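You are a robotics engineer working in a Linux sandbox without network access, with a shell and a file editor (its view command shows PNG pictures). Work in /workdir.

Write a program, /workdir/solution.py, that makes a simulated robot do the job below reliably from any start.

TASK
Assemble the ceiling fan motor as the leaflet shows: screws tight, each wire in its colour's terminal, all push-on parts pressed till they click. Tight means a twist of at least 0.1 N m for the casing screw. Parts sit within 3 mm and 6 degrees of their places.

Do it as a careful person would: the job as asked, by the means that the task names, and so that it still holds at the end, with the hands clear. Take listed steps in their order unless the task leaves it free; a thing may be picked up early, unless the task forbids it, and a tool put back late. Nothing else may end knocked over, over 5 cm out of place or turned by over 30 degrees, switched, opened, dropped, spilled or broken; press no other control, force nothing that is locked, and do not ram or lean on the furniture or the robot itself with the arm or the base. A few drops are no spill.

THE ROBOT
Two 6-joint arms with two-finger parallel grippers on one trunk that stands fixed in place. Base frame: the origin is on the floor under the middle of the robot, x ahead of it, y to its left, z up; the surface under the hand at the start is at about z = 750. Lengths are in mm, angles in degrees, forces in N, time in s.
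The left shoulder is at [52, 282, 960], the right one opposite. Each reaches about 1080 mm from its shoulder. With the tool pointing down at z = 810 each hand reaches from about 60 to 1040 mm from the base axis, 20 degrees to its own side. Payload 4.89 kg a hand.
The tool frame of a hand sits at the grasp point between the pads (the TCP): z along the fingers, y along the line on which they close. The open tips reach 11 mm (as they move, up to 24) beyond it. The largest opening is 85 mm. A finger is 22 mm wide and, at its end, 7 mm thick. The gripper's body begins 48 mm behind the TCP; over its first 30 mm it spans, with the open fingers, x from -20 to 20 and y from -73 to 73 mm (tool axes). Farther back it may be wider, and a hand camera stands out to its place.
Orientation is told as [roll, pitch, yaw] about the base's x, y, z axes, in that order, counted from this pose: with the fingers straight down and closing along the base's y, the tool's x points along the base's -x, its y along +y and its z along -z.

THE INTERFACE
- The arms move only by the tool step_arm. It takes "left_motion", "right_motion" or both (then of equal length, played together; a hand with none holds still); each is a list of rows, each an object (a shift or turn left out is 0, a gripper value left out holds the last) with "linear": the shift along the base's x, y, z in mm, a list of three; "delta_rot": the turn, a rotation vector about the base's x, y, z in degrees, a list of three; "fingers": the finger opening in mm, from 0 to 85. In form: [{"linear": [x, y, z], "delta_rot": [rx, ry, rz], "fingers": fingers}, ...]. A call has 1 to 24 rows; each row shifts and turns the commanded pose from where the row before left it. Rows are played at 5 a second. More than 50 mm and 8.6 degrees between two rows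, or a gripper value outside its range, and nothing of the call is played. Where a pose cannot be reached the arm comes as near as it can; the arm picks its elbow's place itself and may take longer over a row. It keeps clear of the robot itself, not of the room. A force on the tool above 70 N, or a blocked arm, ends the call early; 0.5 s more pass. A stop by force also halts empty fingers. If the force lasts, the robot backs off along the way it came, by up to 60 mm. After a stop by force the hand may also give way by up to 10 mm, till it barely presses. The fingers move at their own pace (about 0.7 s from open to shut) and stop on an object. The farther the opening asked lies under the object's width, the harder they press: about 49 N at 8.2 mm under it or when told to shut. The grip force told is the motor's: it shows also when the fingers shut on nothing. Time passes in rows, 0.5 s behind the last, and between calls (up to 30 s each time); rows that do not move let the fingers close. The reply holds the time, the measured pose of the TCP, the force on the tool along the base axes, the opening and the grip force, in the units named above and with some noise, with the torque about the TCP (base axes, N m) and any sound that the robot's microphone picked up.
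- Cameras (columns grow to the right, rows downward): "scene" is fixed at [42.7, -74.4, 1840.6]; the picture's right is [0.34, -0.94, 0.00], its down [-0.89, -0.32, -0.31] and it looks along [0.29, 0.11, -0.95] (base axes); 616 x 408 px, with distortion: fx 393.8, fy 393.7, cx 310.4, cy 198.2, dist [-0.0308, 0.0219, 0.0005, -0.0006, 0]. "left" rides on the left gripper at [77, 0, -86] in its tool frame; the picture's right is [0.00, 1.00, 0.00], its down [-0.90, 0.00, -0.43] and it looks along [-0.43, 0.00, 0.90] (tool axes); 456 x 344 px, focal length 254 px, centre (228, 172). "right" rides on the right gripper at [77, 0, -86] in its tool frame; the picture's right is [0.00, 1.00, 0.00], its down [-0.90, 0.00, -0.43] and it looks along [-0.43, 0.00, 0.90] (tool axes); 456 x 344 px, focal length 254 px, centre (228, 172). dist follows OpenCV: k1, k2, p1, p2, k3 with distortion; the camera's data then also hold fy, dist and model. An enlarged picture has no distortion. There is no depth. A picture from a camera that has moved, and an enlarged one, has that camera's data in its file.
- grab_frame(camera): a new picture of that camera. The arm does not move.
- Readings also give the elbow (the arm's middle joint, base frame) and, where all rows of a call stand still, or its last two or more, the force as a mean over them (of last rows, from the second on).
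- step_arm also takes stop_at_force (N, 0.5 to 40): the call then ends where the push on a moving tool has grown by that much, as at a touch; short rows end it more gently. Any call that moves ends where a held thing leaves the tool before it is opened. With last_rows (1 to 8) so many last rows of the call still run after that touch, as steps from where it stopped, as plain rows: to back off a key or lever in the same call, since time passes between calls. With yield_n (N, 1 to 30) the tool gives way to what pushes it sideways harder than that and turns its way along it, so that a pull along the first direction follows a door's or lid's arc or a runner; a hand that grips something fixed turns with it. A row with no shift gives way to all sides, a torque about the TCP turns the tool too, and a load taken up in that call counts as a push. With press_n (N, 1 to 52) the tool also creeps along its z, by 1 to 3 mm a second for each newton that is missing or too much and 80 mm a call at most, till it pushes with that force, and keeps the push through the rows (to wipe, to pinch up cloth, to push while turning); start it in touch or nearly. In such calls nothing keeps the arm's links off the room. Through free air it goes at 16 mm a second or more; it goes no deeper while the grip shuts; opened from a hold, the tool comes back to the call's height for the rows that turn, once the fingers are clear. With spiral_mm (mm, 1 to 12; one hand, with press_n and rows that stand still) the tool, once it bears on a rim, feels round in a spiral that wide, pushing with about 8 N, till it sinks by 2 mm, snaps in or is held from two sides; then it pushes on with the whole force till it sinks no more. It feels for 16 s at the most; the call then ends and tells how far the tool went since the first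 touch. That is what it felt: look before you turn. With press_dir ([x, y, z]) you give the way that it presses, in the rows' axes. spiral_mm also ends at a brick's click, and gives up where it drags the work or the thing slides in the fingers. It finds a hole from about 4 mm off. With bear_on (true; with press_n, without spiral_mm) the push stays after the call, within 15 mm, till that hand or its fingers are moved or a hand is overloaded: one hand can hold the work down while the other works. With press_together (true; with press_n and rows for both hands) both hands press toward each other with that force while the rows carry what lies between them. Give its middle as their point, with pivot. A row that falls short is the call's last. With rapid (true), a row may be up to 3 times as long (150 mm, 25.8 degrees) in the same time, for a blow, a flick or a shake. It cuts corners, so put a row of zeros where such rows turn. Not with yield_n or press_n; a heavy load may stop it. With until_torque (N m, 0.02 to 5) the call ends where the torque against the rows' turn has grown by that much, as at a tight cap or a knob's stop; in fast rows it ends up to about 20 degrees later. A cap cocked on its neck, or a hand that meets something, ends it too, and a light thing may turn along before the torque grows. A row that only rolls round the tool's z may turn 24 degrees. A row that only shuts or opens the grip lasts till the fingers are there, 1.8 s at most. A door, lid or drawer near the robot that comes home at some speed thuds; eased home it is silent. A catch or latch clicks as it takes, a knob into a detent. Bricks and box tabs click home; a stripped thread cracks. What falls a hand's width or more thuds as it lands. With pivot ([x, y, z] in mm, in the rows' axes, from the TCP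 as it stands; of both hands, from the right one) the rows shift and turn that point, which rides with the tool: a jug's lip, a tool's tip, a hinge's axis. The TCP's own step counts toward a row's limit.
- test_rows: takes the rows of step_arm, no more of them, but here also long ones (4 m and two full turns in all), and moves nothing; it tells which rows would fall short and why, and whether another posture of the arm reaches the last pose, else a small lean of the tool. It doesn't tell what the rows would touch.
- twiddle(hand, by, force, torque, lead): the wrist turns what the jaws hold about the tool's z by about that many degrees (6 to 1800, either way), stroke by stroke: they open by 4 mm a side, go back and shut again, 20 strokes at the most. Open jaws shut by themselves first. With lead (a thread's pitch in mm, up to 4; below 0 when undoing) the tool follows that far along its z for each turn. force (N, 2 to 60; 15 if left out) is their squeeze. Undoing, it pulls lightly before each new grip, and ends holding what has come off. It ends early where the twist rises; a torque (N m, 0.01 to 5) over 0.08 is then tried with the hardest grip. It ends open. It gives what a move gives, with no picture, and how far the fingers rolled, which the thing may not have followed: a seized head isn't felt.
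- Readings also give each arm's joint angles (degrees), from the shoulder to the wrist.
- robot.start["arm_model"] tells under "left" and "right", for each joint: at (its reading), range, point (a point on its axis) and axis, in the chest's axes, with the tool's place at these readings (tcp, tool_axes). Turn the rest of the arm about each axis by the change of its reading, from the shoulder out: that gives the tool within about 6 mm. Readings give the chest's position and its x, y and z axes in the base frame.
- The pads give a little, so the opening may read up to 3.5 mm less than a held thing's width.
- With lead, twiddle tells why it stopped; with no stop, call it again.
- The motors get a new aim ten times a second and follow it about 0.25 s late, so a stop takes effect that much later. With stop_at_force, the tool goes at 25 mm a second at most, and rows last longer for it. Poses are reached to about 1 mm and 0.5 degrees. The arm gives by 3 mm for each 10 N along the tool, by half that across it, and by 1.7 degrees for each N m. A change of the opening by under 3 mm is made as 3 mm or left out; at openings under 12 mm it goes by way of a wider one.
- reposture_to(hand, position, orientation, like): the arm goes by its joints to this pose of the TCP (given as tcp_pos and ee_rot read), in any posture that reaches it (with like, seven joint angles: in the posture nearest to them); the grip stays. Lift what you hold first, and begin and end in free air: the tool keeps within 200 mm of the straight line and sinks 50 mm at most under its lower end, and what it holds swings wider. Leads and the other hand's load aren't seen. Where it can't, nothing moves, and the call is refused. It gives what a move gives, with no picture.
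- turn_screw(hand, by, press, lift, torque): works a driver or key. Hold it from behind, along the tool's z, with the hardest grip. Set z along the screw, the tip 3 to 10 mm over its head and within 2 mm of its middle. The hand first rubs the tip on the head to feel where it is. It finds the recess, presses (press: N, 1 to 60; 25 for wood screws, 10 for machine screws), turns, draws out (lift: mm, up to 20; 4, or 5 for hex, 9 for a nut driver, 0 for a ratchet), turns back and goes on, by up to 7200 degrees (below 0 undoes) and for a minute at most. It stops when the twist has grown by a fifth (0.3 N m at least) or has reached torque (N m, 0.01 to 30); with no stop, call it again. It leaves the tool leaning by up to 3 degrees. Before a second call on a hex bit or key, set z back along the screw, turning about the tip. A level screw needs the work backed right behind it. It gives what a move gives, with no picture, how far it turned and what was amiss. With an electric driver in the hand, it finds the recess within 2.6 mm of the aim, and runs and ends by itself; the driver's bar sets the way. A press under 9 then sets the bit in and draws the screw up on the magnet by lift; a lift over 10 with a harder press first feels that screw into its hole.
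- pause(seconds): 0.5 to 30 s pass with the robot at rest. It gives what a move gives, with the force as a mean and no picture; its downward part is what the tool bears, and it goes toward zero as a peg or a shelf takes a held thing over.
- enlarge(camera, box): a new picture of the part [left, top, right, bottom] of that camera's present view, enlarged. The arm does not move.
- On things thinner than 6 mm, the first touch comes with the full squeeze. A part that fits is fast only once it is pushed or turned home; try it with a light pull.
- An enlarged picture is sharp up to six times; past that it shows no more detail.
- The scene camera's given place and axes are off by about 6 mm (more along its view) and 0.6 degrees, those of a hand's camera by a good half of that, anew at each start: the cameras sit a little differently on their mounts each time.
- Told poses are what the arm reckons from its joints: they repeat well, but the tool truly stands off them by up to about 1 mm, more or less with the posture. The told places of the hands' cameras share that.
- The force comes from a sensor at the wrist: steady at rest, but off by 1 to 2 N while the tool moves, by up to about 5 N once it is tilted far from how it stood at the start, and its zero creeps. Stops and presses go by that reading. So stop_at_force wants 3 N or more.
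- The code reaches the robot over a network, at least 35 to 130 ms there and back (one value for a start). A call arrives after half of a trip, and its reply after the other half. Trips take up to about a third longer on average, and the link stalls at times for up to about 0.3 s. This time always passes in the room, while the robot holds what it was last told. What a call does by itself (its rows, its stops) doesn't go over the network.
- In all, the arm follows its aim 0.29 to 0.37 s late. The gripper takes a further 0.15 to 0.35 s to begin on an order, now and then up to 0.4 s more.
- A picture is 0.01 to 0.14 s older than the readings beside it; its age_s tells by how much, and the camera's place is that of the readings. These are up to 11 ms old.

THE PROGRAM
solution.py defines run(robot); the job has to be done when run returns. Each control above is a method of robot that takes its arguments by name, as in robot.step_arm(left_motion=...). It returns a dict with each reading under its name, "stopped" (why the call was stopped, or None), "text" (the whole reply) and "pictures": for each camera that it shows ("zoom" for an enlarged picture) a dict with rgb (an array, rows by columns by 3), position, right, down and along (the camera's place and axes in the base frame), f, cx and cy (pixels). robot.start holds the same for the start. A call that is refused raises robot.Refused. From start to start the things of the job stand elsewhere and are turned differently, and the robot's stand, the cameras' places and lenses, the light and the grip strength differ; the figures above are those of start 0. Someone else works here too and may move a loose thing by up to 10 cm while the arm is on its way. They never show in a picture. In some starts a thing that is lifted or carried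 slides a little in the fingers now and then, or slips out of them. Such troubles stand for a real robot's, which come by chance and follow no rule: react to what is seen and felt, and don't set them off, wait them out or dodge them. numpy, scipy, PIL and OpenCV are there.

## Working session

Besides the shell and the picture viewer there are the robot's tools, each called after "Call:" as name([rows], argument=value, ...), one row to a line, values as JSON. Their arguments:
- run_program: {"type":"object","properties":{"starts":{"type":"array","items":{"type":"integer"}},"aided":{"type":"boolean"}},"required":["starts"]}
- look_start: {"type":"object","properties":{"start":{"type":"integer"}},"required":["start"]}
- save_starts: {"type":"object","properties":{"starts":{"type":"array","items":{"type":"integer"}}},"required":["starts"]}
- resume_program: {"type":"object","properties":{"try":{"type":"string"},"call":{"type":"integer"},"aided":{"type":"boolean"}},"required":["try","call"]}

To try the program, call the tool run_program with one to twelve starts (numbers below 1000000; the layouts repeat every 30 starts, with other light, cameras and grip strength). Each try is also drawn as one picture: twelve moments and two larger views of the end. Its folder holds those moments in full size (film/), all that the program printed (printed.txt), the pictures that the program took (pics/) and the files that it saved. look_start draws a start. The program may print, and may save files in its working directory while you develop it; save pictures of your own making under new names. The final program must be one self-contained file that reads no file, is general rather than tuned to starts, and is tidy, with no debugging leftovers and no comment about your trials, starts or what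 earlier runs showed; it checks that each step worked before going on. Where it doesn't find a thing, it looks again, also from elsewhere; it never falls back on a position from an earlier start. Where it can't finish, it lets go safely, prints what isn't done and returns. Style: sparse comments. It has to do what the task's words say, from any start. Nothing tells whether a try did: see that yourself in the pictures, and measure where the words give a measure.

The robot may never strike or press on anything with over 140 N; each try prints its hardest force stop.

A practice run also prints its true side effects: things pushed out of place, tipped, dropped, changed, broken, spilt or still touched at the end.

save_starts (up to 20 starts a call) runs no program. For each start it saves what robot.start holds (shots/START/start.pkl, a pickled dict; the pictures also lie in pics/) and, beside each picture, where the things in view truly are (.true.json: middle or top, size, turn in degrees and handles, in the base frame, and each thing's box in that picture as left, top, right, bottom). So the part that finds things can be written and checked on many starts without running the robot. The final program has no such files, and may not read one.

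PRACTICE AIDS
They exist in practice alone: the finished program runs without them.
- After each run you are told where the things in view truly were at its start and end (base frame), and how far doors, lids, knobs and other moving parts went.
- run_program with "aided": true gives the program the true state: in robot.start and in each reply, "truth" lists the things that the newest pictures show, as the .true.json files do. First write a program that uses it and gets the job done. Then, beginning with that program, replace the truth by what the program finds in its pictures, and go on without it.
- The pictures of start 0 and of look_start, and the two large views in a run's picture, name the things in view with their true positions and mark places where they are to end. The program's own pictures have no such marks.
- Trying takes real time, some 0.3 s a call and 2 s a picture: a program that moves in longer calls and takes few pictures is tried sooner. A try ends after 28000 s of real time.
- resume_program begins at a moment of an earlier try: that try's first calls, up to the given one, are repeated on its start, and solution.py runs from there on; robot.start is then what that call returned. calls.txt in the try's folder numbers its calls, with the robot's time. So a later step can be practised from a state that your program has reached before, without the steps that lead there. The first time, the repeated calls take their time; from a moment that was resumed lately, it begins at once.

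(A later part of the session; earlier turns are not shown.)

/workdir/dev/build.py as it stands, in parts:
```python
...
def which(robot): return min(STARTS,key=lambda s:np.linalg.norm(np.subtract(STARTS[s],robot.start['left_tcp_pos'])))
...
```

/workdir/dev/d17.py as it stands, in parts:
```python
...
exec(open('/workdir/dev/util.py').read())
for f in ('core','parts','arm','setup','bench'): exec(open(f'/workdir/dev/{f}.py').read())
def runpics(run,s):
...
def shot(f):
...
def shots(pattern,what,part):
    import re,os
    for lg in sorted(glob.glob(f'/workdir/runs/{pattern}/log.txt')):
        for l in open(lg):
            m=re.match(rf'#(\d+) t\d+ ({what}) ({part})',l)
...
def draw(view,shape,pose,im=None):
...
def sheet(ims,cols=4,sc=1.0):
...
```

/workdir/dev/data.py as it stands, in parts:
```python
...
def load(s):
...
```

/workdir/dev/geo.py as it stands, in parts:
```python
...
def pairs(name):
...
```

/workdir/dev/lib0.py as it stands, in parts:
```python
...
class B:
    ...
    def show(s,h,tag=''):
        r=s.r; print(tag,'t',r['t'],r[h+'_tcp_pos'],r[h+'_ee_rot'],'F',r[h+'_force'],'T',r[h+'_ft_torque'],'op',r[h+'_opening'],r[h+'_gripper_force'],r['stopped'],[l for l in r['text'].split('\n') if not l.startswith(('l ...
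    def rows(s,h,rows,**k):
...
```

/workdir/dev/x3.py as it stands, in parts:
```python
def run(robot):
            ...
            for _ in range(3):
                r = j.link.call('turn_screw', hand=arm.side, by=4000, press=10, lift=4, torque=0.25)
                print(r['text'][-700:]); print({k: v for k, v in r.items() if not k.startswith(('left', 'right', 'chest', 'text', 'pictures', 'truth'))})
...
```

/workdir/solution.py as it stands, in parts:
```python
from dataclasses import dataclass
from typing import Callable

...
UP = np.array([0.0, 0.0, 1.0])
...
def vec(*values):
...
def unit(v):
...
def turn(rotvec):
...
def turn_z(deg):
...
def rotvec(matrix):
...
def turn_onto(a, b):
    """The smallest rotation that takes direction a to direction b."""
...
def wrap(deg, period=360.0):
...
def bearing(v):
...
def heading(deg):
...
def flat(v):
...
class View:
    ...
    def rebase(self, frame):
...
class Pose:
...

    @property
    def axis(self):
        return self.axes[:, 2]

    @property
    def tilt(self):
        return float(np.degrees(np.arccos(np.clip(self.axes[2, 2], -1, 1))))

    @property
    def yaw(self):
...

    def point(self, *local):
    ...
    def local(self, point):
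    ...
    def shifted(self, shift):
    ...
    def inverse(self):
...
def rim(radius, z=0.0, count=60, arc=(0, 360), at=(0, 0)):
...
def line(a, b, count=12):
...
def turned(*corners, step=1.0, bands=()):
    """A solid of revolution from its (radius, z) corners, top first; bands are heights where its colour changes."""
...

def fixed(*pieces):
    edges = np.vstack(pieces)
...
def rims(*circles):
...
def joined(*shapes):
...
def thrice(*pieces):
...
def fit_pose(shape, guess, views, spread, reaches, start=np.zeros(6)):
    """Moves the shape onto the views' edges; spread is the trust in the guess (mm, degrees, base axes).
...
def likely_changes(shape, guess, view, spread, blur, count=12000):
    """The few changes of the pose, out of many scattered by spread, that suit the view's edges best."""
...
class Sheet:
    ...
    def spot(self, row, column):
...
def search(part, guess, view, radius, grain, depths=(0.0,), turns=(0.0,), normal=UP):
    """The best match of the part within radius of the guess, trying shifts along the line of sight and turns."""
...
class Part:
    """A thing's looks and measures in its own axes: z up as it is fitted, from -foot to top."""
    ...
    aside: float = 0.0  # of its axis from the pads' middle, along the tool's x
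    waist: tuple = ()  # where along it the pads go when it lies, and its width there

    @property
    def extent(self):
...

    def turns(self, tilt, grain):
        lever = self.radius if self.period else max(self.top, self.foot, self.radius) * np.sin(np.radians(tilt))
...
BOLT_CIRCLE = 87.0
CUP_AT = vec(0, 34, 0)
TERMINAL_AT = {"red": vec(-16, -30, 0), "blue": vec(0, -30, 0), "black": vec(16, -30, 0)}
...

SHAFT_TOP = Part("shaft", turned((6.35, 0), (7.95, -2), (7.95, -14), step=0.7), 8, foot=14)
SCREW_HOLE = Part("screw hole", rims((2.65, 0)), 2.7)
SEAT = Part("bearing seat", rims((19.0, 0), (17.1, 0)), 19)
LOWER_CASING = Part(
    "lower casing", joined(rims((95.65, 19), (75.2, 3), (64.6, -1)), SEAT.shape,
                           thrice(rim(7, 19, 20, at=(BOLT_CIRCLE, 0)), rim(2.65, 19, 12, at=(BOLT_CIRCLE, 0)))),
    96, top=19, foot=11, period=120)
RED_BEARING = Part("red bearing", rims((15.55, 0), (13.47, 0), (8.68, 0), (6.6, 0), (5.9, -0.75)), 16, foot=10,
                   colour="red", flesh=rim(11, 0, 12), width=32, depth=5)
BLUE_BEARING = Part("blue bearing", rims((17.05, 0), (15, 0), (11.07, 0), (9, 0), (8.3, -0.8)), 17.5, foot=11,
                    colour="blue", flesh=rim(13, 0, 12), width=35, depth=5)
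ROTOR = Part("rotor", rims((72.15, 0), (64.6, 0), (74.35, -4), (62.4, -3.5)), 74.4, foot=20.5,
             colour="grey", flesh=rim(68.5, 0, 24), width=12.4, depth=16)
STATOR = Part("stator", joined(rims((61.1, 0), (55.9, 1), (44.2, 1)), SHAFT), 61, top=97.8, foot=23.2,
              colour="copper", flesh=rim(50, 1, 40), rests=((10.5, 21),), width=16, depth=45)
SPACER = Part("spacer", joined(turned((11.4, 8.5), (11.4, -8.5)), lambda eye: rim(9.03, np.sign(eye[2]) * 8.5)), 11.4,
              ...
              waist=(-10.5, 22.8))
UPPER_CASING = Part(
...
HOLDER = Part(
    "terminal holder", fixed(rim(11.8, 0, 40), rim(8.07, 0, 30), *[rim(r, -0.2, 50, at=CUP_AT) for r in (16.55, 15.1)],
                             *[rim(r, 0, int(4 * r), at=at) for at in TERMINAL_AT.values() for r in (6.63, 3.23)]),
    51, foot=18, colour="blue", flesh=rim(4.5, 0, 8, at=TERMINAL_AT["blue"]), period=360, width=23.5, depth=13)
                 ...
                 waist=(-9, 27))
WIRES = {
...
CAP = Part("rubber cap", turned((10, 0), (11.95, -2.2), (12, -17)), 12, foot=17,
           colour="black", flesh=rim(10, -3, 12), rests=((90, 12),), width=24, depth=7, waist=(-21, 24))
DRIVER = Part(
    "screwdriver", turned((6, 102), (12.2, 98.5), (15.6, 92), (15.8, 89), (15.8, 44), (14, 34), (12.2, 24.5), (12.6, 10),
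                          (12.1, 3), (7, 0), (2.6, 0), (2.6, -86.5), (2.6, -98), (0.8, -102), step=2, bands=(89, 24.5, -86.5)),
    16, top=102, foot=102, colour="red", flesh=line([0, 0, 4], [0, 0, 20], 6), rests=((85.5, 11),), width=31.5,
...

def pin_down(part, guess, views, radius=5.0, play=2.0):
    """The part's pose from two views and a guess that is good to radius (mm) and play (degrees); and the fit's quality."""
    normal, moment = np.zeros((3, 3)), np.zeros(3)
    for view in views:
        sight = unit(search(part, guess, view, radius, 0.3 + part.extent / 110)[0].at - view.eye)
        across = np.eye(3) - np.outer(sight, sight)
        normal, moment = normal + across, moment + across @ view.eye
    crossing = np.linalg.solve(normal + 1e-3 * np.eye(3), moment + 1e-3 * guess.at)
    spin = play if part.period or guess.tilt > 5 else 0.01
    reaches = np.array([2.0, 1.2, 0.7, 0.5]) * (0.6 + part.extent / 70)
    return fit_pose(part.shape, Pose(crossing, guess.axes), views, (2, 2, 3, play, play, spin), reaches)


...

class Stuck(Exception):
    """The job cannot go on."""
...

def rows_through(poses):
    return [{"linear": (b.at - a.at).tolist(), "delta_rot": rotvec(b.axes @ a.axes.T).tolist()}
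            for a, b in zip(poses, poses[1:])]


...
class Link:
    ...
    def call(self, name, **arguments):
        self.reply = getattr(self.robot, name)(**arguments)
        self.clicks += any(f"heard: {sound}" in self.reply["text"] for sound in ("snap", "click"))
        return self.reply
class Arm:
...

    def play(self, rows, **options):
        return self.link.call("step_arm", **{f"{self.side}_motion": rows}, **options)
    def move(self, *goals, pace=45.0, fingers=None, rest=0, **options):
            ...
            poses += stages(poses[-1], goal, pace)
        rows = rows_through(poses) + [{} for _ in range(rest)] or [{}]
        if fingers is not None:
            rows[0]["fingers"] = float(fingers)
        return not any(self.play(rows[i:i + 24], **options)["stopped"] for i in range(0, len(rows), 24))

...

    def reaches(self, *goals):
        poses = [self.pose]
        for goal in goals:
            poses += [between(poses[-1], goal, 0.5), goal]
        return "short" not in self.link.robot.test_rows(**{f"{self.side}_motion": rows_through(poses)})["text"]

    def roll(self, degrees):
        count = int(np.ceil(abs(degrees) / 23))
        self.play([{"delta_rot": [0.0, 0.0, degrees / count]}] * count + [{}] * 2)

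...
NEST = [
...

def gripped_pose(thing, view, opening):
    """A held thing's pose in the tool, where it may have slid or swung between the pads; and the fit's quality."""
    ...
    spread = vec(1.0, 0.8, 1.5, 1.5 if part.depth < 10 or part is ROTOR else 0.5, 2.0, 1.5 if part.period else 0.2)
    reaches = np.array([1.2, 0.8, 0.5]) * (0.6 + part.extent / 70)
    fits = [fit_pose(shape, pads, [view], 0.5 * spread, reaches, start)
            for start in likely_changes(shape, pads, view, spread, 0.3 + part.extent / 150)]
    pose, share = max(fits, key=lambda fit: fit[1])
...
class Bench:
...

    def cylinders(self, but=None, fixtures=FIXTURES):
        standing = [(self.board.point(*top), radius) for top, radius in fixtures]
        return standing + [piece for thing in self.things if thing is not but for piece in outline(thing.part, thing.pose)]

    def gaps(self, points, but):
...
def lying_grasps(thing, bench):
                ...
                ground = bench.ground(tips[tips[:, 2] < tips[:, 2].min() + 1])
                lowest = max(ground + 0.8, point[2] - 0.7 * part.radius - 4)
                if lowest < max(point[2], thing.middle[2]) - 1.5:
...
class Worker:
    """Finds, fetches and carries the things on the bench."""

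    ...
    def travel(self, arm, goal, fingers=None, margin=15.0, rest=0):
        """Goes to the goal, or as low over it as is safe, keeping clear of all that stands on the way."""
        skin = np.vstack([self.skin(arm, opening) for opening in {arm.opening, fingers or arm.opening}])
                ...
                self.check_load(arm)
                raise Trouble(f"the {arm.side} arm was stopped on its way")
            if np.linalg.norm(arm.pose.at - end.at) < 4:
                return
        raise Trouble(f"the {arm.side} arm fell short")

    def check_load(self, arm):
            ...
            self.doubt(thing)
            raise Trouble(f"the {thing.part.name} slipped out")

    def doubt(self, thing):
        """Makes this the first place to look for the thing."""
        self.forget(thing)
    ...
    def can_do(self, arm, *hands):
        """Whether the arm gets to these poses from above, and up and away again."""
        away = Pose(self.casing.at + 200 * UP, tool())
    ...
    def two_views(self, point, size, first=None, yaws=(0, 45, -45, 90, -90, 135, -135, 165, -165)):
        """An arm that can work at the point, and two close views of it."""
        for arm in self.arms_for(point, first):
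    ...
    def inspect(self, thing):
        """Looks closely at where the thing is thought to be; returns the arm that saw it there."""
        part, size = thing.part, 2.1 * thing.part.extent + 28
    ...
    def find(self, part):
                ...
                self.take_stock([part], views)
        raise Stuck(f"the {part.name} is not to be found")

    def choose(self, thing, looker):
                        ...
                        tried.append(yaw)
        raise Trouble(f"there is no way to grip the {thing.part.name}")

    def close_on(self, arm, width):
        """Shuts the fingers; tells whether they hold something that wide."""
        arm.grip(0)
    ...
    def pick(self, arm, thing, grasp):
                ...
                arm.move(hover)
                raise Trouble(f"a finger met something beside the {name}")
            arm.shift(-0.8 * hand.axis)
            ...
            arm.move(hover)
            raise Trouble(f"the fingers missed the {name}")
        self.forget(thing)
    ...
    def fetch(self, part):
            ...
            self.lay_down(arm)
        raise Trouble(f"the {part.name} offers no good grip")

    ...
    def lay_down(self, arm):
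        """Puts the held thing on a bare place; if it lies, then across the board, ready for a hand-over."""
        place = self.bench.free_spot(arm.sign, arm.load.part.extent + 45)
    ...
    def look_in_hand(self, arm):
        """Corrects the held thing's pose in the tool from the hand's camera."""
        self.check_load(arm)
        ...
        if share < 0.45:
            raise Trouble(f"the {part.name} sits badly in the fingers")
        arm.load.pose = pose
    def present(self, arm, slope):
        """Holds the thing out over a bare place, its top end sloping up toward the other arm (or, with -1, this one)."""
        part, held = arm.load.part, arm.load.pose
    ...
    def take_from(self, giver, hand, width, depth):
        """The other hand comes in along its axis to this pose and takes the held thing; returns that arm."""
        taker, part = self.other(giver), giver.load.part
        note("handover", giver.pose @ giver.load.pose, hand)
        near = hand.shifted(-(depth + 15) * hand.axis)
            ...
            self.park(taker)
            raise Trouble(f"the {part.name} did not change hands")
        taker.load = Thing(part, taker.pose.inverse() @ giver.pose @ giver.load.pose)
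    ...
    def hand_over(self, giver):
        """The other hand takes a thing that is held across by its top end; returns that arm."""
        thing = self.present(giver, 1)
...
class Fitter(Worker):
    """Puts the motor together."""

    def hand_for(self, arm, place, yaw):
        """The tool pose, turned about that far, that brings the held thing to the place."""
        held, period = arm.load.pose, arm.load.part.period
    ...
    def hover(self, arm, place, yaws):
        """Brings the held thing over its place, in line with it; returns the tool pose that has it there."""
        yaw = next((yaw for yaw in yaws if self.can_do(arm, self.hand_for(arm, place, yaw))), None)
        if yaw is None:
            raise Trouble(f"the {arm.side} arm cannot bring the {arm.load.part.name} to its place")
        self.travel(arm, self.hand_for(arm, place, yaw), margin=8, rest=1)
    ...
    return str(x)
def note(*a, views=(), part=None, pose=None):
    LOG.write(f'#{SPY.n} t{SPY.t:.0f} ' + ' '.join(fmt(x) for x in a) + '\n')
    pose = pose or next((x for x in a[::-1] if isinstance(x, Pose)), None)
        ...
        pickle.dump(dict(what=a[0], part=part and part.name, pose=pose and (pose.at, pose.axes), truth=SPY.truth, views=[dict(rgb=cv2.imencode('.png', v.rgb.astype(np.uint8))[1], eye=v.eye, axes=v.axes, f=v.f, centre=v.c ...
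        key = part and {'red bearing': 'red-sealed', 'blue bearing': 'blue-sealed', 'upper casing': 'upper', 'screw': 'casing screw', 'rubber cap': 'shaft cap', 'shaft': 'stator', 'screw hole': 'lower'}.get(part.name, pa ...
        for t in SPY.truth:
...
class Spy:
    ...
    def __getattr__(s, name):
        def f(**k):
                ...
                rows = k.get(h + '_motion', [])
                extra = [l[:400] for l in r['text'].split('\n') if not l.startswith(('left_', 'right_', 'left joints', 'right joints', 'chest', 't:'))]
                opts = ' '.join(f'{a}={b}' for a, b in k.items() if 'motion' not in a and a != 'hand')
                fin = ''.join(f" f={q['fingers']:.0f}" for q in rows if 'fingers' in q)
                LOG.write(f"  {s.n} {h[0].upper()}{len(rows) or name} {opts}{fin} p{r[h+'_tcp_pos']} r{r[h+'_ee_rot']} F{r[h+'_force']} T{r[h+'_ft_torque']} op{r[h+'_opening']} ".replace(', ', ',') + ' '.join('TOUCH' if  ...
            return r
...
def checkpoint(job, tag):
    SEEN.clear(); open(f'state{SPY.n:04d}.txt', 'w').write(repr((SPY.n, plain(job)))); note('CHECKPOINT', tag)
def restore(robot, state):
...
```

```bash
cd /workdir; cp -r dev dev_v1; python3 - <<'EOF'
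def sub(f, *pairs):
    s=open(f'dev/{f}.py').read()
    for a,b in zip(pairs[::2],pairs[1::2]):
        assert s.count(a)==1,(f,a,s.count(a))
        s=s.replace(a,b)
    open(f'dev/{f}.py','w').write(s)
sub('core',"from dataclasses import dataclass\n","import re\nfrom dataclasses import dataclass, replace\n",
"def fixed(*pieces):","""def frame(low, high, z):
    corners = [(low[0], low[1], z), (high[0], low[1], z), (high[0], high[1], z), (low[0], high[1], z)]
    return np.vstack([line(a, b, int(flat(np.subtract(b, a)))) for a, b in zip(corners, corners[1:] + corners[:1])])


def fixed(*pieces):""")
sub('parts',
"    waist: tuple = ()  # where along it the pads go when it lies, and its width there\n",
"    waist: tuple = ()  # where along it the pads go when it lies, and its width there\n    squeeze: float = 99.0  # how far under its width the fingers are sent\n",
'''SHAFT_TOP = Part(''','''def round_shaft(part):
    """The part without the edges that the shaft hides."""
    def shape(eye):
        edges, toward = part.shape(eye), heading(bearing(eye))
        return edges[(edges[:, :3] @ toward > 0) | (np.abs(edges[:, :3] @ np.cross(UP, toward)) > 9)]

    return replace(part, shape=shape)


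SHAFT_TOP = Part(''',
'''SEAT = Part("bearing seat", rims((19.0, 0), (17.1, 0)), 19)
LOWER_CASING = Part(
    "lower casing", joined(rims((95.65, 19), (75.2, 3), (64.6, -1)), SEAT.shape,
                           thrice(rim(7, 19, 20, at=(BOLT_CIRCLE, 0)), rim(2.65, 19, 12, at=(BOLT_CIRCLE, 0)))),
    96, top=19, foot=11, period=120)
''','''SCREW_HEAD = Part("screw head", turned((3.6, 0), (5.46, -1.8), (5.46, -5), step=0.4), 5.5, foot=5)
BIT = Part("bit", turned((3, 15.5), (3, 4), (0.7, 0), step=0.5), 3, top=15.5, colour="black", flesh=line([0, 0, 3], [0, 0, 13]))
SEAT = Part("bearing seat", rims((19.0, 0), (17.1, 0)), 19)
CASING_RIM = Part(
    "casing rim", joined(rims((95.65, 19)), thrice(rim(7, 19, 20, at=(BOLT_CIRCLE, 0)), rim(2.65, 19, 12, at=(BOLT_CIRCLE, 0)))),
    96, top=19, foot=11, period=120)
LOWER_CASING = replace(CASING_RIM, name="lower casing", shape=joined(CASING_RIM.shape, SEAT.shape, rims((75.2, 3), (64.6, -1))))
''',
'''*[rim(r, -0.2, 50, at=CUP_AT) for r in (16.55, 15.1)],
                             *[rim(r, 0, int(4 * r), at=at) for at in TERMINAL_AT.values() for r in (6.63, 3.23)]),''',
'''*[rim(r, -0.2, 50, at=CUP_AT) for r in (16.6, 15.1)],
                             *[rim(r, -0.45, int(4 * r), at=at) for at in TERMINAL_AT.values() for r in (6.7, 3.23)],
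                             frame((-24, -37), (24, -23), -1.15)),''',
"depth=7, waist=(-21, 24))","depth=7, waist=(-21, 24), squeeze=3.5)",
"(2.6, 0), (2.6, -86.5), (2.6, -98), (0.8, -102)","(3, 0), (3, -86.5), (3, -98), (0.7, -102)",
'''def pin_down(part, guess, views, radius=5.0, play=2.0):
    """The part's pose from two views and a guess that is good to radius (mm) and play (degrees); and the fit's quality."""
    normal, moment = np.zeros((3, 3)), np.zeros(3)
    for view in views:
        sight = unit(search(part, guess, view, radius, 0.3 + part.extent / 110)[0].at - view.eye)
        across = np.eye(3) - np.outer(sight, sight)
        normal, moment = normal + across, moment + across @ view.eye
    crossing = np.linalg.solve(normal + 1e-3 * np.eye(3), moment + 1e-3 * guess.at)
    spin = play if part.period or guess.tilt > 5 else 0.01
    reaches = np.array([2.0, 1.2, 0.7, 0.5]) * (0.6 + part.extent / 70)
    return fit_pose(part.shape, Pose(crossing, guess.axes), views, (2, 2, 3, play, play, spin), reaches)
''','''def crossing(part, guess, views, radius):
    """Where the lines of sight to the part meet, and how well it matched in the worst view."""
    normal, moment, scores = np.zeros((3, 3)), np.zeros(3), []
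    for view in views:
        seen, score = search(part, guess, view, radius, 0.3 + part.extent / 110, normal=unit(view.eye - guess.at) if part is BIT else UP)
        sight = unit(seen.at - view.eye)
        across = np.eye(3) - np.outer(sight, sight)
        normal, moment, scores = normal + across, moment + across @ view.eye, scores + [score]
    return np.linalg.solve(normal + 1e-3 * np.eye(3), moment + 1e-3 * guess.at), min(scores)


def pin_down(part, guess, views, radius=5.0, play=2.0):
    """The part's pose from two views and a guess that is good to radius (mm) and play (degrees); and the fit's quality."""
    spin = play if part.period or guess.tilt > 5 else 0.01
    start = Pose(crossing(part, guess, views, radius)[0], guess.axes)
    return fit_pose(part.shape, start, views, (2, 2, 3, play, play, spin), part.reaches(2.0, 1.2, 0.7, 0.5))
''',
"    def turns(self, tilt, grain):","    def reaches(self, *sizes):\n        return np.array(sizes) * (0.6 + self.extent / 70)\n\n    def turns(self, tilt, grain):",
)
sub('bench',
"    reaches = np.array([1.2, 0.8, 0.5]) * (0.6 + part.extent / 70)\n    fits = [fit_pose(shape, pads, [view], 0.5 * spread, reaches, start)\n            for start in likely_changes(shape, pads, view, spread,",
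"    fits = [fit_pose(shape, pads, [view], 0.5 * doubt * spread, part.reaches(1.2, 0.8, 0.5), start)\n            for start in likely_changes(shape, pads, view, doubt * spread,",
"def gripped_pose(thing, view, opening):","def gripped_pose(thing, view, opening, doubt=1.0):",
"point[2] - 0.7 * part.radius - 4)","point[2] - 7)")
sub('arm',
'''class Stuck(Exception):''','''class Miss(Trouble):
    """A trouble that leaves the held thing well in the hand."""


class Stuck(Exception):''',
'''any(f"heard: {sound}" in self.reply["text"] for sound in ("snap", "click"))''','''bool(re.search("heard:.*(snap|click)", self.reply["text"]))''',
'''    def reaches(self, *goals):
        poses = [self.pose]
        for goal in goals:
            poses += [between(poses[-1], goal, 0.5), goal]
        return "short" not in self.link.robot.test_rows(**{f"{self.side}_motion": rows_through(poses)})["text"]
''','''    def reaches(self, goals, fingers=None):
        poses = [self.pose]
        for goal in goals:
            poses += [between(poses[-1], goal, 0.5), goal]
        return "short" not in self.link.robot.test_rows(**{f"{self.side}_motion": rows_through(poses, fingers)})["text"]
''',
'''        rows = rows_through(poses) + [{} for _ in range(rest)] or [{}]
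        if fingers is not None:
            rows[0]["fingers"] = float(fingers)
''','''        rows = rows_through(poses + poses[-1:] * max(rest, len(poses) == 1), fingers)
''',
'''def rows_through(poses):
    return [{"linear": (b.at - a.at).tolist(), "delta_rot": rotvec(b.axes @ a.axes.T).tolist()}
            for a, b in zip(poses, poses[1:])]
''','''def rows_through(poses, fingers=None):
    rows = [{} if a is b else {"linear": (b.at - a.at).tolist(), "delta_rot": rotvec(b.axes @ a.axes.T).tolist()}
            for a, b in zip(poses, poses[1:])]
    if fingers is not None:
        rows[0]["fingers"] = float(fingers)
    return rows
''',
'''    def play(self, rows''','''    @property
    def gripping(self):
        return self.reading("gripper_force") > 2 and self.opening > 0.4 * self.held_width

    @property
    def carried(self):
        return self.pose @ self.load.pose

    def play(self, rows''')
EOF
cat > dev/work.py <<'EOF'


class Worker:
    """Finds, fetches and carries the things on the bench."""

    def __init__(self, robot):
        self.link = Link(robot)
        self.left, self.right = self.arms = Arm(self.link, "left"), Arm(self.link, "right")
        self.bench = self.casing = None
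        self.leads = {part: [] for part in PARTS}
        self.found_at = {}

    def other(self, arm):
        return self.right if arm is self.left else self.left

    def settle_in(self):
        self.park(self.right)
        seat = calibrate(self.left, find_casing(self.left))
        views = self.views_over(self.left, seat)
        self.park(self.left)
        self.right.offset = self.right.offset + seat - calibrate(self.right, seat)
        views += self.views_over(self.right, seat)
        close = []
        for slant in (12, 30):
            self.right.move(viewpoint(seat, 290, slant=slant), rest=2)
            close.append(self.right.close_up(seat, 235))
        self.casing, score = identify(LOWER_CASING, close, seat, seat[2] - SEAT_HEIGHT, 5)
        note("casing", self.casing, score, seat, self.right.offset)
        if score < 0.3:
            raise Trouble("the lower casing is not seen clearly")
        self.bench = Bench(self.casing)
        self.take_stock(PARTS, views)

    def aloft(self, arm):
        """The way up over all on the bench, out from the robot and back to the arm's own side."""
        x, y, z = arm.pose.at
        x, z = max(x, 420), max(z, 1040)
        return [arm.pose.shifted(np.clip(930 - arm.pose.at[2], 0, 130) * UP), Pose([x, y, z], arm.pose.axes),
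                Pose([x, arm.sign * max(arm.sign * y, 0), z], arm.pose.axes)]

    def park(self, arm, tucked=False):
        """Tucked in, the arm leaves room beside its shoulder for the other hand."""
        wide = Pose([430, 360 * arm.sign, 1440], tool())
        rest = Pose([270, 130 * arm.sign, 1480], tool()) if tucked else wide
        if np.linalg.norm(arm.pose.at - rest.at) > 25:
            self.go(arm, *([*self.aloft(arm), wide] if arm.pose.at[2] < 1400 else []), rest)

    def go(self, arm, *goals, **options):
        if not arm.move(*goals, **options):
            arm.move(rest=3)
            self.check_load(arm)
            raise Trouble(f"the {arm.side} arm was stopped on its way")

    def overview(self, arm, point):
        self.go(arm, *self.aloft(arm), viewpoint(point, 380, lean=-14, slant=14), fingers=85, rest=1)
        return [arm.picture()] + [arm.enlarged(vec(column, 114), 92) for column in (114, 342)]

    def views_over(self, arm, centre, shift=(0, 0)):
        return [view for x in (55, -150)
                for view in self.overview(arm, centre + [x + shift[0], 220 * arm.sign + shift[1], -SEAT_HEIGHT])]

    def take_stock(self, parts, views, claims=True):
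        """Notes the likely places of the parts; with claims, not where other things are thought to be."""
        for part in parts:
            sharp = [view for view in views if part.extent > 45 or view.f > 300]
            taken = self.bench.cylinders(fixtures=NEST) if claims else self.bench.standing(NEST)
            places = spot(part, sharp, self.bench.board, taken)
            note("spot", part.name, [(self.bench.board.local(p.at)[:2].round(), round(s, 2)) for p, s in places[:5 if part is SCREW else 2]])
            things = [Thing(part, pose) for pose, _ in places[:6 if part is SCREW else 3]]
            self.leads[part] = things + self.leads[part]
            self.bench.things += [thing for thing, (_, score) in zip(things, places[:3 if part is SCREW else 1]) if score > 0.3]

    def skin(self, arm, opening):
        return np.vstack([gripper_skin(opening)] + ([arm.load.skin()] if arm.load else []))

    def travel(self, arm, goal, fingers=None, margin=15.0, rest=0):
        """Goes to the goal, or as low over it as is safe, keeping clear of all that stands on the way."""
        skin = np.vstack([self.skin(arm, opening) for opening in {arm.opening, fingers or arm.opening}])
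        for _ in range(2):
            path = [arm.pose, *stages(arm.pose, goal, 30)]
            heights = [pose.at[2] + self.bench.rise(placed(skin, pose), margin, 35 * (0 < i < len(path) - 1))
                       for i, pose in enumerate(path)]
            heights = np.minimum(np.maximum.accumulate(heights), np.maximum.accumulate(heights[::-1])[::-1])
            lifted = [Pose([*pose.at[:2], max(heights[max(i - 1, 0):i + 2])], pose.axes) for i, pose in enumerate(path)]
            if fingers is not None and lifted[0].at[2] > arm.pose.at[2] + 1:
                self.go(arm, lifted[0])
            end = Pose([*goal.at[:2], heights[-1]], goal.axes)
            self.go(arm, *lifted, end, fingers=fingers, rest=rest)
            if np.linalg.norm(arm.pose.at - end.at) < 4:
                return
        raise Trouble(f"the {arm.side} arm fell short")

    def check_load(self, arm):
        if arm.load and not arm.gripping:
            thing, arm.load = Thing(arm.load.part, arm.carried), None
            thing.pose.at[2] += self.bench.board.at[2] + min(thing.part.radius, 15) - thing.middle[2]
            self.doubt(thing)
            raise Trouble(f"the {thing.part.name} slipped out")

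    def doubt(self, thing):
        """Makes this the first place to look for the thing."""
        self.forget(thing)
        self.bench.things.append(thing)
        self.leads[thing.part].insert(0, thing)

    def forget(self, thing):
        self.bench.things = [other for other in self.bench.things if other is not thing]

    def can_do(self, arm, *hands, fingers=None):
        """Whether the arm gets to these poses from above, and up and away again."""
        away = Pose(self.casing.at + 200 * UP, tool())
        return (all(self.bench.clears_wall(arm, hand) for hand in hands)
                and arm.reaches([hands[0].shifted(30 * UP), *hands, hands[-1].shifted(70 * UP), away], fingers))

    def arms_for(self, point, first=None):
        """The free arms that may work at the point, each with the other one out of its way."""
        first = first or (self.left if self.bench.board.local(point)[1] > 0 else self.right)
        for arm in (first, self.other(first)):
            if flat(point - arm.base) > 235 and not arm.load:
                self.park(self.other(arm), tucked=point[0] < 330 and point[1] * arm.sign < -100)
                yield arm

    def two_views(self, point, size, first=None, yaws=(0, 45, -45, 90, -90, 135, -135, 165, -165), aslant=False):
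        """An arm that can work at the point, and two close views of it."""
        angles = ((-40, 25), (40, 25)) if aslant else ((0, 3), (0, 25)) if size < 120 else ((0, 12), (0, 30))
        for arm in self.arms_for(point, first):
            for yaw in yaws:
                goals = [viewpoint(point, max(175, 1.25 * size), yaw + swing, slant=slant) for swing, slant in angles]
                if self.can_do(arm, *goals, Pose(point + 25 * UP, tool(yaw)), fingers=85):
                    views = []
                    for goal in goals:
                        self.travel(arm, goal, fingers=85, rest=2)
                        views.append(arm.close_up(point, size))
                    return arm, views
        return None, []

    def inspect(self, thing):
        """Looks closely at where the thing is thought to be; returns the arm that saw it there."""
        part, size = thing.part, 2.1 * thing.part.extent + 28
        arm, views = self.two_views(thing.middle, size)
        if arm:
            pose, score = identify(part, views, thing.pose.at, self.bench.ground(thing.middle), 12 + 0.1 * size)
            note("inspect", part.name, arm.side, pose, score, views=views, part=part)
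            if score > 0.45:
                thing.pose = pose
                return arm
        return None

    def find(self, part):
        for shift in ((0, 0), (40, 50), (-30, -50), None):
            expected = bool(self.leads[part]) and self.leads[part][0] in self.bench.things
            while self.leads[part]:
                thing = self.leads[part][0]
                arm = self.inspect(thing)
                self.leads[part].pop(0)
                self.forget(thing)
                if arm:
                    self.bench.things = [other for other in self.bench.things if flat(other.middle - thing.middle) > 7] + [thing]
                    return arm, thing
                if expected:
                    expected = False
                    near = self.bench.board.point(*np.clip(self.bench.board.local(thing.middle)[:2], (-150, -270), (70, 270)), 0)
                    self.take_stock([part], self.overview(next(self.arms_for(near)), near))
            if shift:
                views = []
                for arm in self.arms:
                    self.park(self.other(arm))
                    views += self.views_over(arm, self.casing.at, shift)
                self.take_stock([part], views, claims=shift == (0, 0))
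        raise Stuck(f"the {part.name} is not to be found")

    def choose(self, thing, looker):
        options = grasps(thing, self.bench)
        for final in sorted({grasp.final for grasp in options}, reverse=True):
            for arm in self.arms_for(thing.middle, looker):
                tried = []
                for grasp in options:
                    yaw = swing_and_yaw(grasp.hand.axes)[1]
                    if grasp.final == final and all(abs(yaw - other) > 10 for other in tried):
                        if self.can_do(arm, grasp.hand, fingers=grasp.opening):
                            return arm, grasp
                        tried.append(yaw)
        raise Trouble(f"there is no way to grip the {thing.part.name}")

    @staticmethod
    def close_on(arm, part, width):
        """Shuts the fingers; tells whether they hold something that wide."""
        arm.grip(max(0, width - part.squeeze))
        arm.move(rest=1)
        arm.held_width = arm.opening
        return arm.gripping and abs(arm.opening + 0.5 - width) < 2.5 + 0.08 * width

    def grasp(self, arm, thing, grasp):
        name, hand = thing.part.name, grasp.hand
        note("pick", name, arm.side, hand, grasp.width, grasp.opening, grasp.cost)
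        clear = 8 + max(top[2] for top, _ in outline(thing.part, thing.pose)) - hand.point(0, 0, 24.4)[2]
        hover = hand.shifted(-clear * hand.axis)
        self.travel(arm, hover, fingers=grasp.opening, margin=8)
        arm.settle(hover)
        if arm.touch(hand):
            if (hand.at - arm.pose.at) @ hand.axis > 2.5:
                arm.move(hover)
                raise Trouble(f"a finger met something beside the {name}")
            arm.shift(-0.8 * hand.axis)
        if not self.close_on(arm, thing.part, grasp.width):
            arm.grip(grasp.opening)
            arm.move(hover)
            raise Trouble(f"the fingers missed the {name}")

    def pick(self, arm, thing, grasp):
        self.grasp(arm, thing, grasp)
        self.forget(thing)
        arm.load = Thing(thing.part, arm.pose.inverse() @ thing.pose)
        self.go(arm, arm.pose.shifted(25 * UP), pace=6)
        self.check_load(arm)

    def fetch(self, part):
        """Returns the arm that now holds the part."""
        for _ in range(3):
            looker, thing = self.find(part)
            self.found_at.setdefault(part, thing.pose)
            try:
                arm, grasp = self.choose(thing, looker)
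                self.pick(arm, thing, grasp)
            except Trouble:
                if thing in self.bench.things:
                    self.doubt(thing)
                raise
            if grasp.final:
                return arm
            self.lay_down(arm)
        raise Trouble(f"the {part.name} offers no good grip")

    def hold_upright(self, part):
        """Returns the arm that holds the part by its top end."""
        arm = next((arm for arm in self.arms if arm.load), None) or self.fetch(part)
        return arm if arm.load.pose.axis[2] < -0.7 else self.hand_over(arm)

    def release(self, arm):
        thing = Thing(arm.load.part, arm.carried)
        arm.load = None
        arm.grip(min(85, max(12.5, arm.opening + 8)))
        self.bench.things.append(thing)
        return thing

    def set_down(self, arm, hand):
        self.park(self.other(arm))
        self.travel(arm, hand)
        if arm.touch(hand.shifted(-12 * UP)):
            arm.shift(0.6 * UP)
        self.check_load(arm)
        thing = self.release(arm)
        self.doubt(thing)
        arm.shift((12 + thing.part.depth) * UP, pace=10)

    def lay_down(self, arm):
        """Puts the held thing on a bare place; if it lies, then across the board, ready for a hand-over."""
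        part = arm.load.part
        place = self.bench.free_spot(-1 if part is DRIVER else arm.sign, part.extent + 45)
        level = Pose(place, tool() @ arm.load.pose.axes)
        axes = tool(wrap(90 - bearing(level.axis), 180) if level.tilt > 20 else 0)
        hand = Pose(place - axes @ arm.load.middle, axes)
        hand.at[2] += place[2] - placed(self.skin(arm, arm.opening), hand)[:, 2].min()
        self.set_down(arm, hand)

    def look_in_hand(self, arm):
        """Corrects the held thing's pose in the tool from the hand's camera."""
        self.check_load(arm)
        part = arm.load.part
        view = arm.close_up(arm.pose.point(*arm.load.middle), 2.1 * part.extent + 15).rebase(arm.pose)
        pose, share = gripped_pose(arm.load, view, arm.opening)
        note("in hand", part.name, arm.load.pose, pose, share, views=[view], part=part)
        if share < 0.55:
            pose, share = max((pose, share + 0.1), gripped_pose(arm.load, view, arm.opening, 3), key=lambda fit: fit[1])
            note("wider", pose, share)
        if share < 0.45:
            raise Trouble(f"the {part.name} sits badly in the fingers")
        arm.load.pose = pose

    def present(self, arm, slope):
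        """Holds the thing out over a bare place, its top end sloping up toward the other arm (or, with -1, this one)."""
        part, held = arm.load.part, arm.load.pose
        side = -slope * arm.sign
        place = self.bench.free_spot(-1 if part is not SCREW else arm.sign) + 140 * UP
        axes = turn([45 * side, 0, 0]) @ tool(-90 * side * np.sign(held.axis[0])) if slope > 0 else tool()
        axes = turn_onto(axes @ held.axis, [0, side, 1]) @ axes
        if self.other(arm).pose.at[2] < 1400:
            self.park(self.other(arm))
        self.travel(arm, Pose(place - axes @ held.point(0, 0, part.top), axes), rest=1)
        self.park(self.other(arm))
        self.look_in_hand(arm)
        return Thing(part, arm.carried)

    def take_from(self, giver, hand, width, depth):
        """The other hand comes in along its axis to this pose and takes the held thing; returns that arm."""
        taker, part = self.other(giver), giver.load.part
        note("handover", giver.carried, hand)
        near = hand.shifted(-(depth + 15) * hand.axis)
        self.go(taker, near.shifted(-135 * hand.axis), near, fingers=width + 12)
        taker.settle(near)
        met = not taker.touch(hand) and np.linalg.norm(taker.pose.at - hand.at) < 2.5
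        if not (met and self.close_on(taker, part, width)):
            taker.grip(width + 12)
            taker.shift(-(depth + 40) * hand.axis, pace=15)
            self.park(taker)
            raise Miss(f"the {part.name} did not change hands")
        taker.load = Thing(part, taker.pose.inverse() @ giver.carried)
        giver.load = None
        giver.grip(max(14, giver.opening + 12))
        giver.shift(-75 * giver.pose.axis, pace=15)
        self.park(giver)
        self.check_load(taker)
        return taker

    def hand_over(self, giver):
        """The other hand takes a thing that is held across by its top end; returns that arm."""
        thing = self.present(giver, 1)
        return self.take_from(giver, top_grip(thing, turn_onto(UP, thing.pose.axis) @ tool()), thing.part.width, thing.part.depth)

    def hand_back(self, giver):
        """The other hand takes a thing that is held by its top end across, as it first lay; returns that arm."""
        thing = self.present(giver, -1)
        lying = Thing(thing.part, self.found_at[thing.part])
        grasp = min(lying_grasps(lying, self.bench), key=lambda grasp: abs(swing_and_yaw(grasp.hand.axes)[1]))
        return self.take_from(giver, thing.pose @ lying.pose.inverse() @ grasp.hand, grasp.width + 2, 2 * thing.part.radius)
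EOF
cat > dev/job.py <<'EOF'


@dataclass
class Fitting:
    """How a part goes in. Heights are those of its origin."""

    part: Part
    height: float  # of its place over the bearing seat
    snug: float  # if it bears higher than this over its place, it stands on a rim
    yaws: tuple = (0, 30, -30, 60, -60, 90, -90)  # of the tool, the best first
    short: float = 0.0  # how far over its place it is let go
    push: tuple = ()  # the forces tried in the grip until it clicks
    thumb: float = None  # the opening with which the finger tips press it home, if they do
    look: dict = None  # how it is viewed in its place, if it does not click


SHAFT_HEIGHT, HOLE_HEIGHT, HOLDER_HEIGHT = 115.8, 19.0, 91.3
LOOSE_HEAD_HEIGHT, TIGHT_HEAD_HEIGHT = 33.3, 25.5
SCREW_YAWS = {0: (165, -165, 150, -150), 120: (-60, -45, -75), 240: (60, 45, 75)}
SCREW_TORQUE = 0.22


class Fitter(Worker):
    """Puts the motor together."""

    def __init__(self, robot):
        super().__init__(robot)
        self.fitted, self.heads, self.shaft = {}, {}, None

    def persist(self, step, *arguments, tries=6):
        """Repeats the step until it works; what is held is put down in between, unless the grip is still good."""
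        held_on, put_down = 0, False
        for left in reversed(range(tries)):
            try:
                if put_down:
                    self.empty_hands()
                return step(*arguments)
            except (Trouble, self.link.robot.Refused, ValueError, cv2.error) as trouble:
                note("TROUBLE", repr(trouble), trace=not isinstance(trouble, Trouble))
                if not left:
                    raise Stuck(str(trouble)) from None
                held_on = held_on + 1 if isinstance(trouble, Miss) else 0
                put_down = held_on % 3 == 0

    def empty_hands(self):
        for arm in self.arms:
            self.check_load(arm)
            if arm.load:
                upright_driver = arm.load.part is DRIVER and arm.load.pose.axis[2] < -0.7
                self.lay_down(self.hand_back(arm) if upright_driver else arm)

    def on_axis(self, height, over=None):
        x, y, _ = self.casing.at if over is None else over
        return Pose([x, y, self.casing.at[2] + height], turn_z(self.casing.yaw))

    def views_of(self, thing, **options):
        lower = min(self.arms, key=lambda arm: arm.pose.at[2])
        arm, views = self.two_views(thing.middle, 2.1 * thing.part.extent + 28, lower, **options)
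        if not arm:
            raise Miss(f"no hand gets a view of the {thing.part.name}")
        return views

    def measure(self, part, guess, yaws=(0, 45, -45), aslant=False, sure=0.45):
        """The part's pose near the guess, from other sides if it is not seen clearly; None if it is not there."""
        fits = []
        for first in range(len(yaws)):
            views = self.views_of(Thing(part, guess), yaws=yaws[first:] + yaws[:first], aslant=aslant)
            fits.append(pin_down(part, guess, views))
            note("measure", part.name, guess, *fits[-1], views=views, part=part)
            if fits[-1][1] > sure:
                break
        pose, share = max(fits, key=lambda fit: fit[1])
        return pose if share > 0.7 * sure else None

    def locate(self, part, guess, **options):
        pose = self.measure(part, guess, **options)
        if pose is None or abs(pose.at[2] - guess.at[2]) > 3.5:
            raise Miss(f"the {part.name} is not where it should be")
        return pose

    def over_seat(self, height):
        part, level = (RED_BEARING, 4) if RED_BEARING in self.fitted else (SEAT, 0)
        return self.on_axis(height, self.locate(part, self.on_axis(level)).at)

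    def over_shaft(self, height):
        self.shaft = self.locate(SHAFT_TOP, self.on_axis(SHAFT_HEIGHT, self.shaft)).at
        return self.on_axis(height, self.shaft)

    def over_rim(self, height):
        rim_pose = self.locate(CASING_RIM, self.on_axis(0))
        self.casing = Pose([*rim_pose.at[:2], self.casing.at[2]], turn_z(rim_pose.yaw))
        return self.over_shaft(height)

    def over_hole(self, angle):
        def place(height):
            guess = self.on_axis(HOLE_HEIGHT, self.casing.at + BOLT_CIRCLE * heading(self.casing.yaw + angle))
            hole = self.locate(SCREW_HOLE, guess, yaws=self.tangents(angle)).at
            self.heads[angle] = self.on_axis(LOOSE_HEAD_HEIGHT, hole).at
            return self.on_axis(height, hole)

        return place

    def tangents(self, angle):
        yaw = wrap(self.casing.yaw + angle + 90, 180)
        return yaw, yaw + 20, yaw - 20

    def over_holder(self, at):
        return lambda height: self.on_axis(height, self.find_holder().point(*at))

    def find_holder(self):
        """The holder turns freely with the shaft, so it is looked for in all its turns."""
        holder = self.fitted[HOLDER]
        for yaws in ((0, 30, -30), (90, 60, -60), (-90, -60, 60)):
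            views = self.views_of(holder, yaws=yaws)
            found, _ = search(HOLDER, holder.pose, views[0], 2, 0.7, turns=np.arange(-180, 180, 2.0))
            pose, share = fit_pose(HOLDER.shape, found, views, (1, 1, 0.3, 0.05, 0.05, 2), HOLDER.reaches(1.2, 0.7, 0.5))
            note("measure", "holder", pose, share, views=views, part=HOLDER)
            if share > 0.33:
                holder.pose = Pose(self.on_axis(HOLDER_HEIGHT, pose.at).at, turn_z(pose.yaw))
                return holder.pose
        raise Miss("the terminal holder is not seen clearly")

    @staticmethod
    def hand_for(arm, place, yaw):
        """The tool pose, turned about that far, that brings the held thing to the place."""
        held, period = arm.load.pose, arm.load.part.period
        if period:
            yaw += wrap(place.yaw - Pose(held.at, tool(yaw) @ held.axes).yaw, period)
        axes = turn_onto(tool(yaw) @ held.axis, place.axis) @ tool(yaw)
        return Pose(place.at - axes @ held.at, axes)

    def hover(self, arm, place, yaws):
        """Brings the held thing over its place, in line with it; returns the tool pose that has it there."""
        self.park(self.other(arm))
        if arm.load.part is ROTOR:  # it is held by one wall, and the fingers must pass between the screw bosses
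            yaws = np.sign(arm.load.pose.at[1]) * np.array(yaws)
        yaw = next((yaw for yaw in place.yaw + np.array(yaws) if self.can_do(arm, self.hand_for(arm, place, yaw))), None)
        if yaw is None:
            raise Trouble(f"the {arm.side} arm cannot bring the {arm.load.part.name} to its place")
        self.travel(arm, self.hand_for(arm, place, yaw), margin=8, rest=1)
        self.look_in_hand(arm)
        hand = self.hand_for(arm, place, yaw)
        over = hand.shifted(max(arm.carried.at[2] - place.at[2], arm.pose.at[2] - hand.at[2]) * UP)
        arm.settle(over)
        return hand

    def insert(self, arm, fitting, place):
        """Guides the held thing down to its place, feeling for the way if it stands on a rim."""
        def height():
            return arm.carried.at[2] - place.at[2]

        hand = self.hover(arm, place, fitting.yaws)
        end = fitting.short - 1 if fitting.short else -3
        felt = arm.touch(hand.shifted(end * UP), 8)
        note("insert", felt, height(), hand.at)
        for _ in range(2):
            self.check_load(arm)
            before = height()
            if before > fitting.snug:
                arm.press(12, 3, spiral_mm=4)
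                arm.press(2)
                if before - 1.5 > height() > max(end, 0) + 2:
                    arm.touch(arm.pose.shifted((end - height()) * UP), 8)
                note("spiral", height())
                if height() > before - 1.5:
                    break
        self.check_load(arm)
        if height() > fitting.snug:
            self.go(arm, arm.pose.shifted(15 * UP), pace=6)
            raise Miss(f"the {fitting.part.name} does not go in")

    def push(self, arm, forces):
        clicks = self.link.clicks
        for force in forces:
            if self.link.clicks == clicks:
                arm.press(force)
        arm.press(2)

    def put(self, fitting, locate):
        """Fetches the part and lets it go in its place; returns the arm, the thing, and whether it is known to be home."""
        place = locate(fitting.height)
        arm = self.hold_upright(fitting.part)
        clicks = self.link.clicks
        self.insert(arm, fitting, place)
        if fitting.push and self.link.clicks == clicks:
            self.push(arm, fitting.push)
        self.check_load(arm)
        height = arm.carried.at[2] - place.at[2]
        note("let go", height, self.link.clicks - clicks)
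        thing = self.release(arm)
        thing.pose = place
        return arm, thing, self.link.clicks > clicks or (fitting.thumb is None and height < 2)

    def thumb(self, arm, thing, opening):
        """Presses on the thing with the finger tips; tells whether it clicked or sits as low as its place."""
        hand = Pose(thing.pose.point(0, 0, thing.part.top + tip_reach(opening)), tool(arm.yaw))
        over = hand.shifted(max(18, arm.pose.at[2] - hand.at[2]) * UP)
        self.go(arm, over)
        arm.grip(opening)
        clicks = self.link.clicks
        arm.touch(hand.shifted(-3 * UP))
        before = arm.pose.at[2] - hand.at[2]
        self.push(arm, (15, 28, 40, 50))
        height = arm.pose.at[2] - hand.at[2]
        note("thumb", self.link.clicks - clicks, before, height)
        self.go(arm, over)
        thing.pose = thing.pose.shifted((self.link.clicks == clicks) * max(height, 0) * UP)
        return self.link.clicks > clicks or height < 0.8

    def sits_well(self, thing, options):
        place, part = thing.pose, thing.part
        pose = self.measure(round_shaft(part) if options.get("aslant") else part, place, **options)
        if pose is None:
            return False
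        thing.pose = pose
        high = pose.at[2] - place.at[2] + part.radius * np.sin(np.radians(pose.tilt))
        twist = wrap(pose.yaw - place.yaw, part.period) if part.period else 0
        return flat(pose.at - place.at) < 3.2 and -5 < high < 2.4 and abs(twist) < 1.5

    def take_again(self, arm, thing, hand):
        """Lifts a badly seated thing out as it was put in; if it is gone, it is left to be looked for."""
        self.park(self.other(arm))
        grasp = min(upright_grasps(thing), key=lambda grasp: flat(grasp.hand.at - hand.at) + grasp.opening
                    + np.linalg.norm(rotvec(grasp.hand.axes @ hand.axes.T)))
        try:
            self.pick(arm, thing, grasp)
        except Trouble:
            self.forget(thing)

    def fit(self, fitting, locate):
        for _ in range(3):
            arm, thing, home = self.persist(self.put, fitting, locate)
            hand = arm.pose
            if fitting.look is not None:
                home = self.persist(self.sits_well, thing, fitting.look)
            elif fitting.thumb is not None and not home:
                home = self.persist(self.thumb, arm, thing, fitting.thumb)
            if home:
                self.fitted[fitting.part] = thing
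                return
            note("NOT HOME", thing.pose)
            self.persist(self.take_again, arm, thing, hand)
        raise Stuck(f"the {fitting.part.name} does not sit in its place")

    def sight_bit(self, arm):
        """The free hand's camera finds the driver's tip in the tool, from the side and with the tool in three turns."""
        watcher, views = self.other(arm), []
        tip = self.on_axis(150).point(70, 0, 0)
        self.park(watcher)
        self.travel(arm, Pose(tip - tool() @ arm.load.pose.point(0, 0, -DRIVER.foot), tool()))
        back = Pose(tip + [-30, 330 * watcher.sign, 150], tool())
        side_on = Pose(tip + [0, 170 * watcher.sign, 60], turn([-60 * watcher.sign, 0, 0]) @ tool(90 * watcher.sign))
        self.go(watcher, back, side_on, fingers=85, rest=1)
        for degrees in (0, 110, -220):
            arm.roll(degrees)
            views.append(watcher.close_up(arm.carried.point(0, 0, -DRIVER.foot), 70).rebase(arm.pose))
        self.go(watcher, back)
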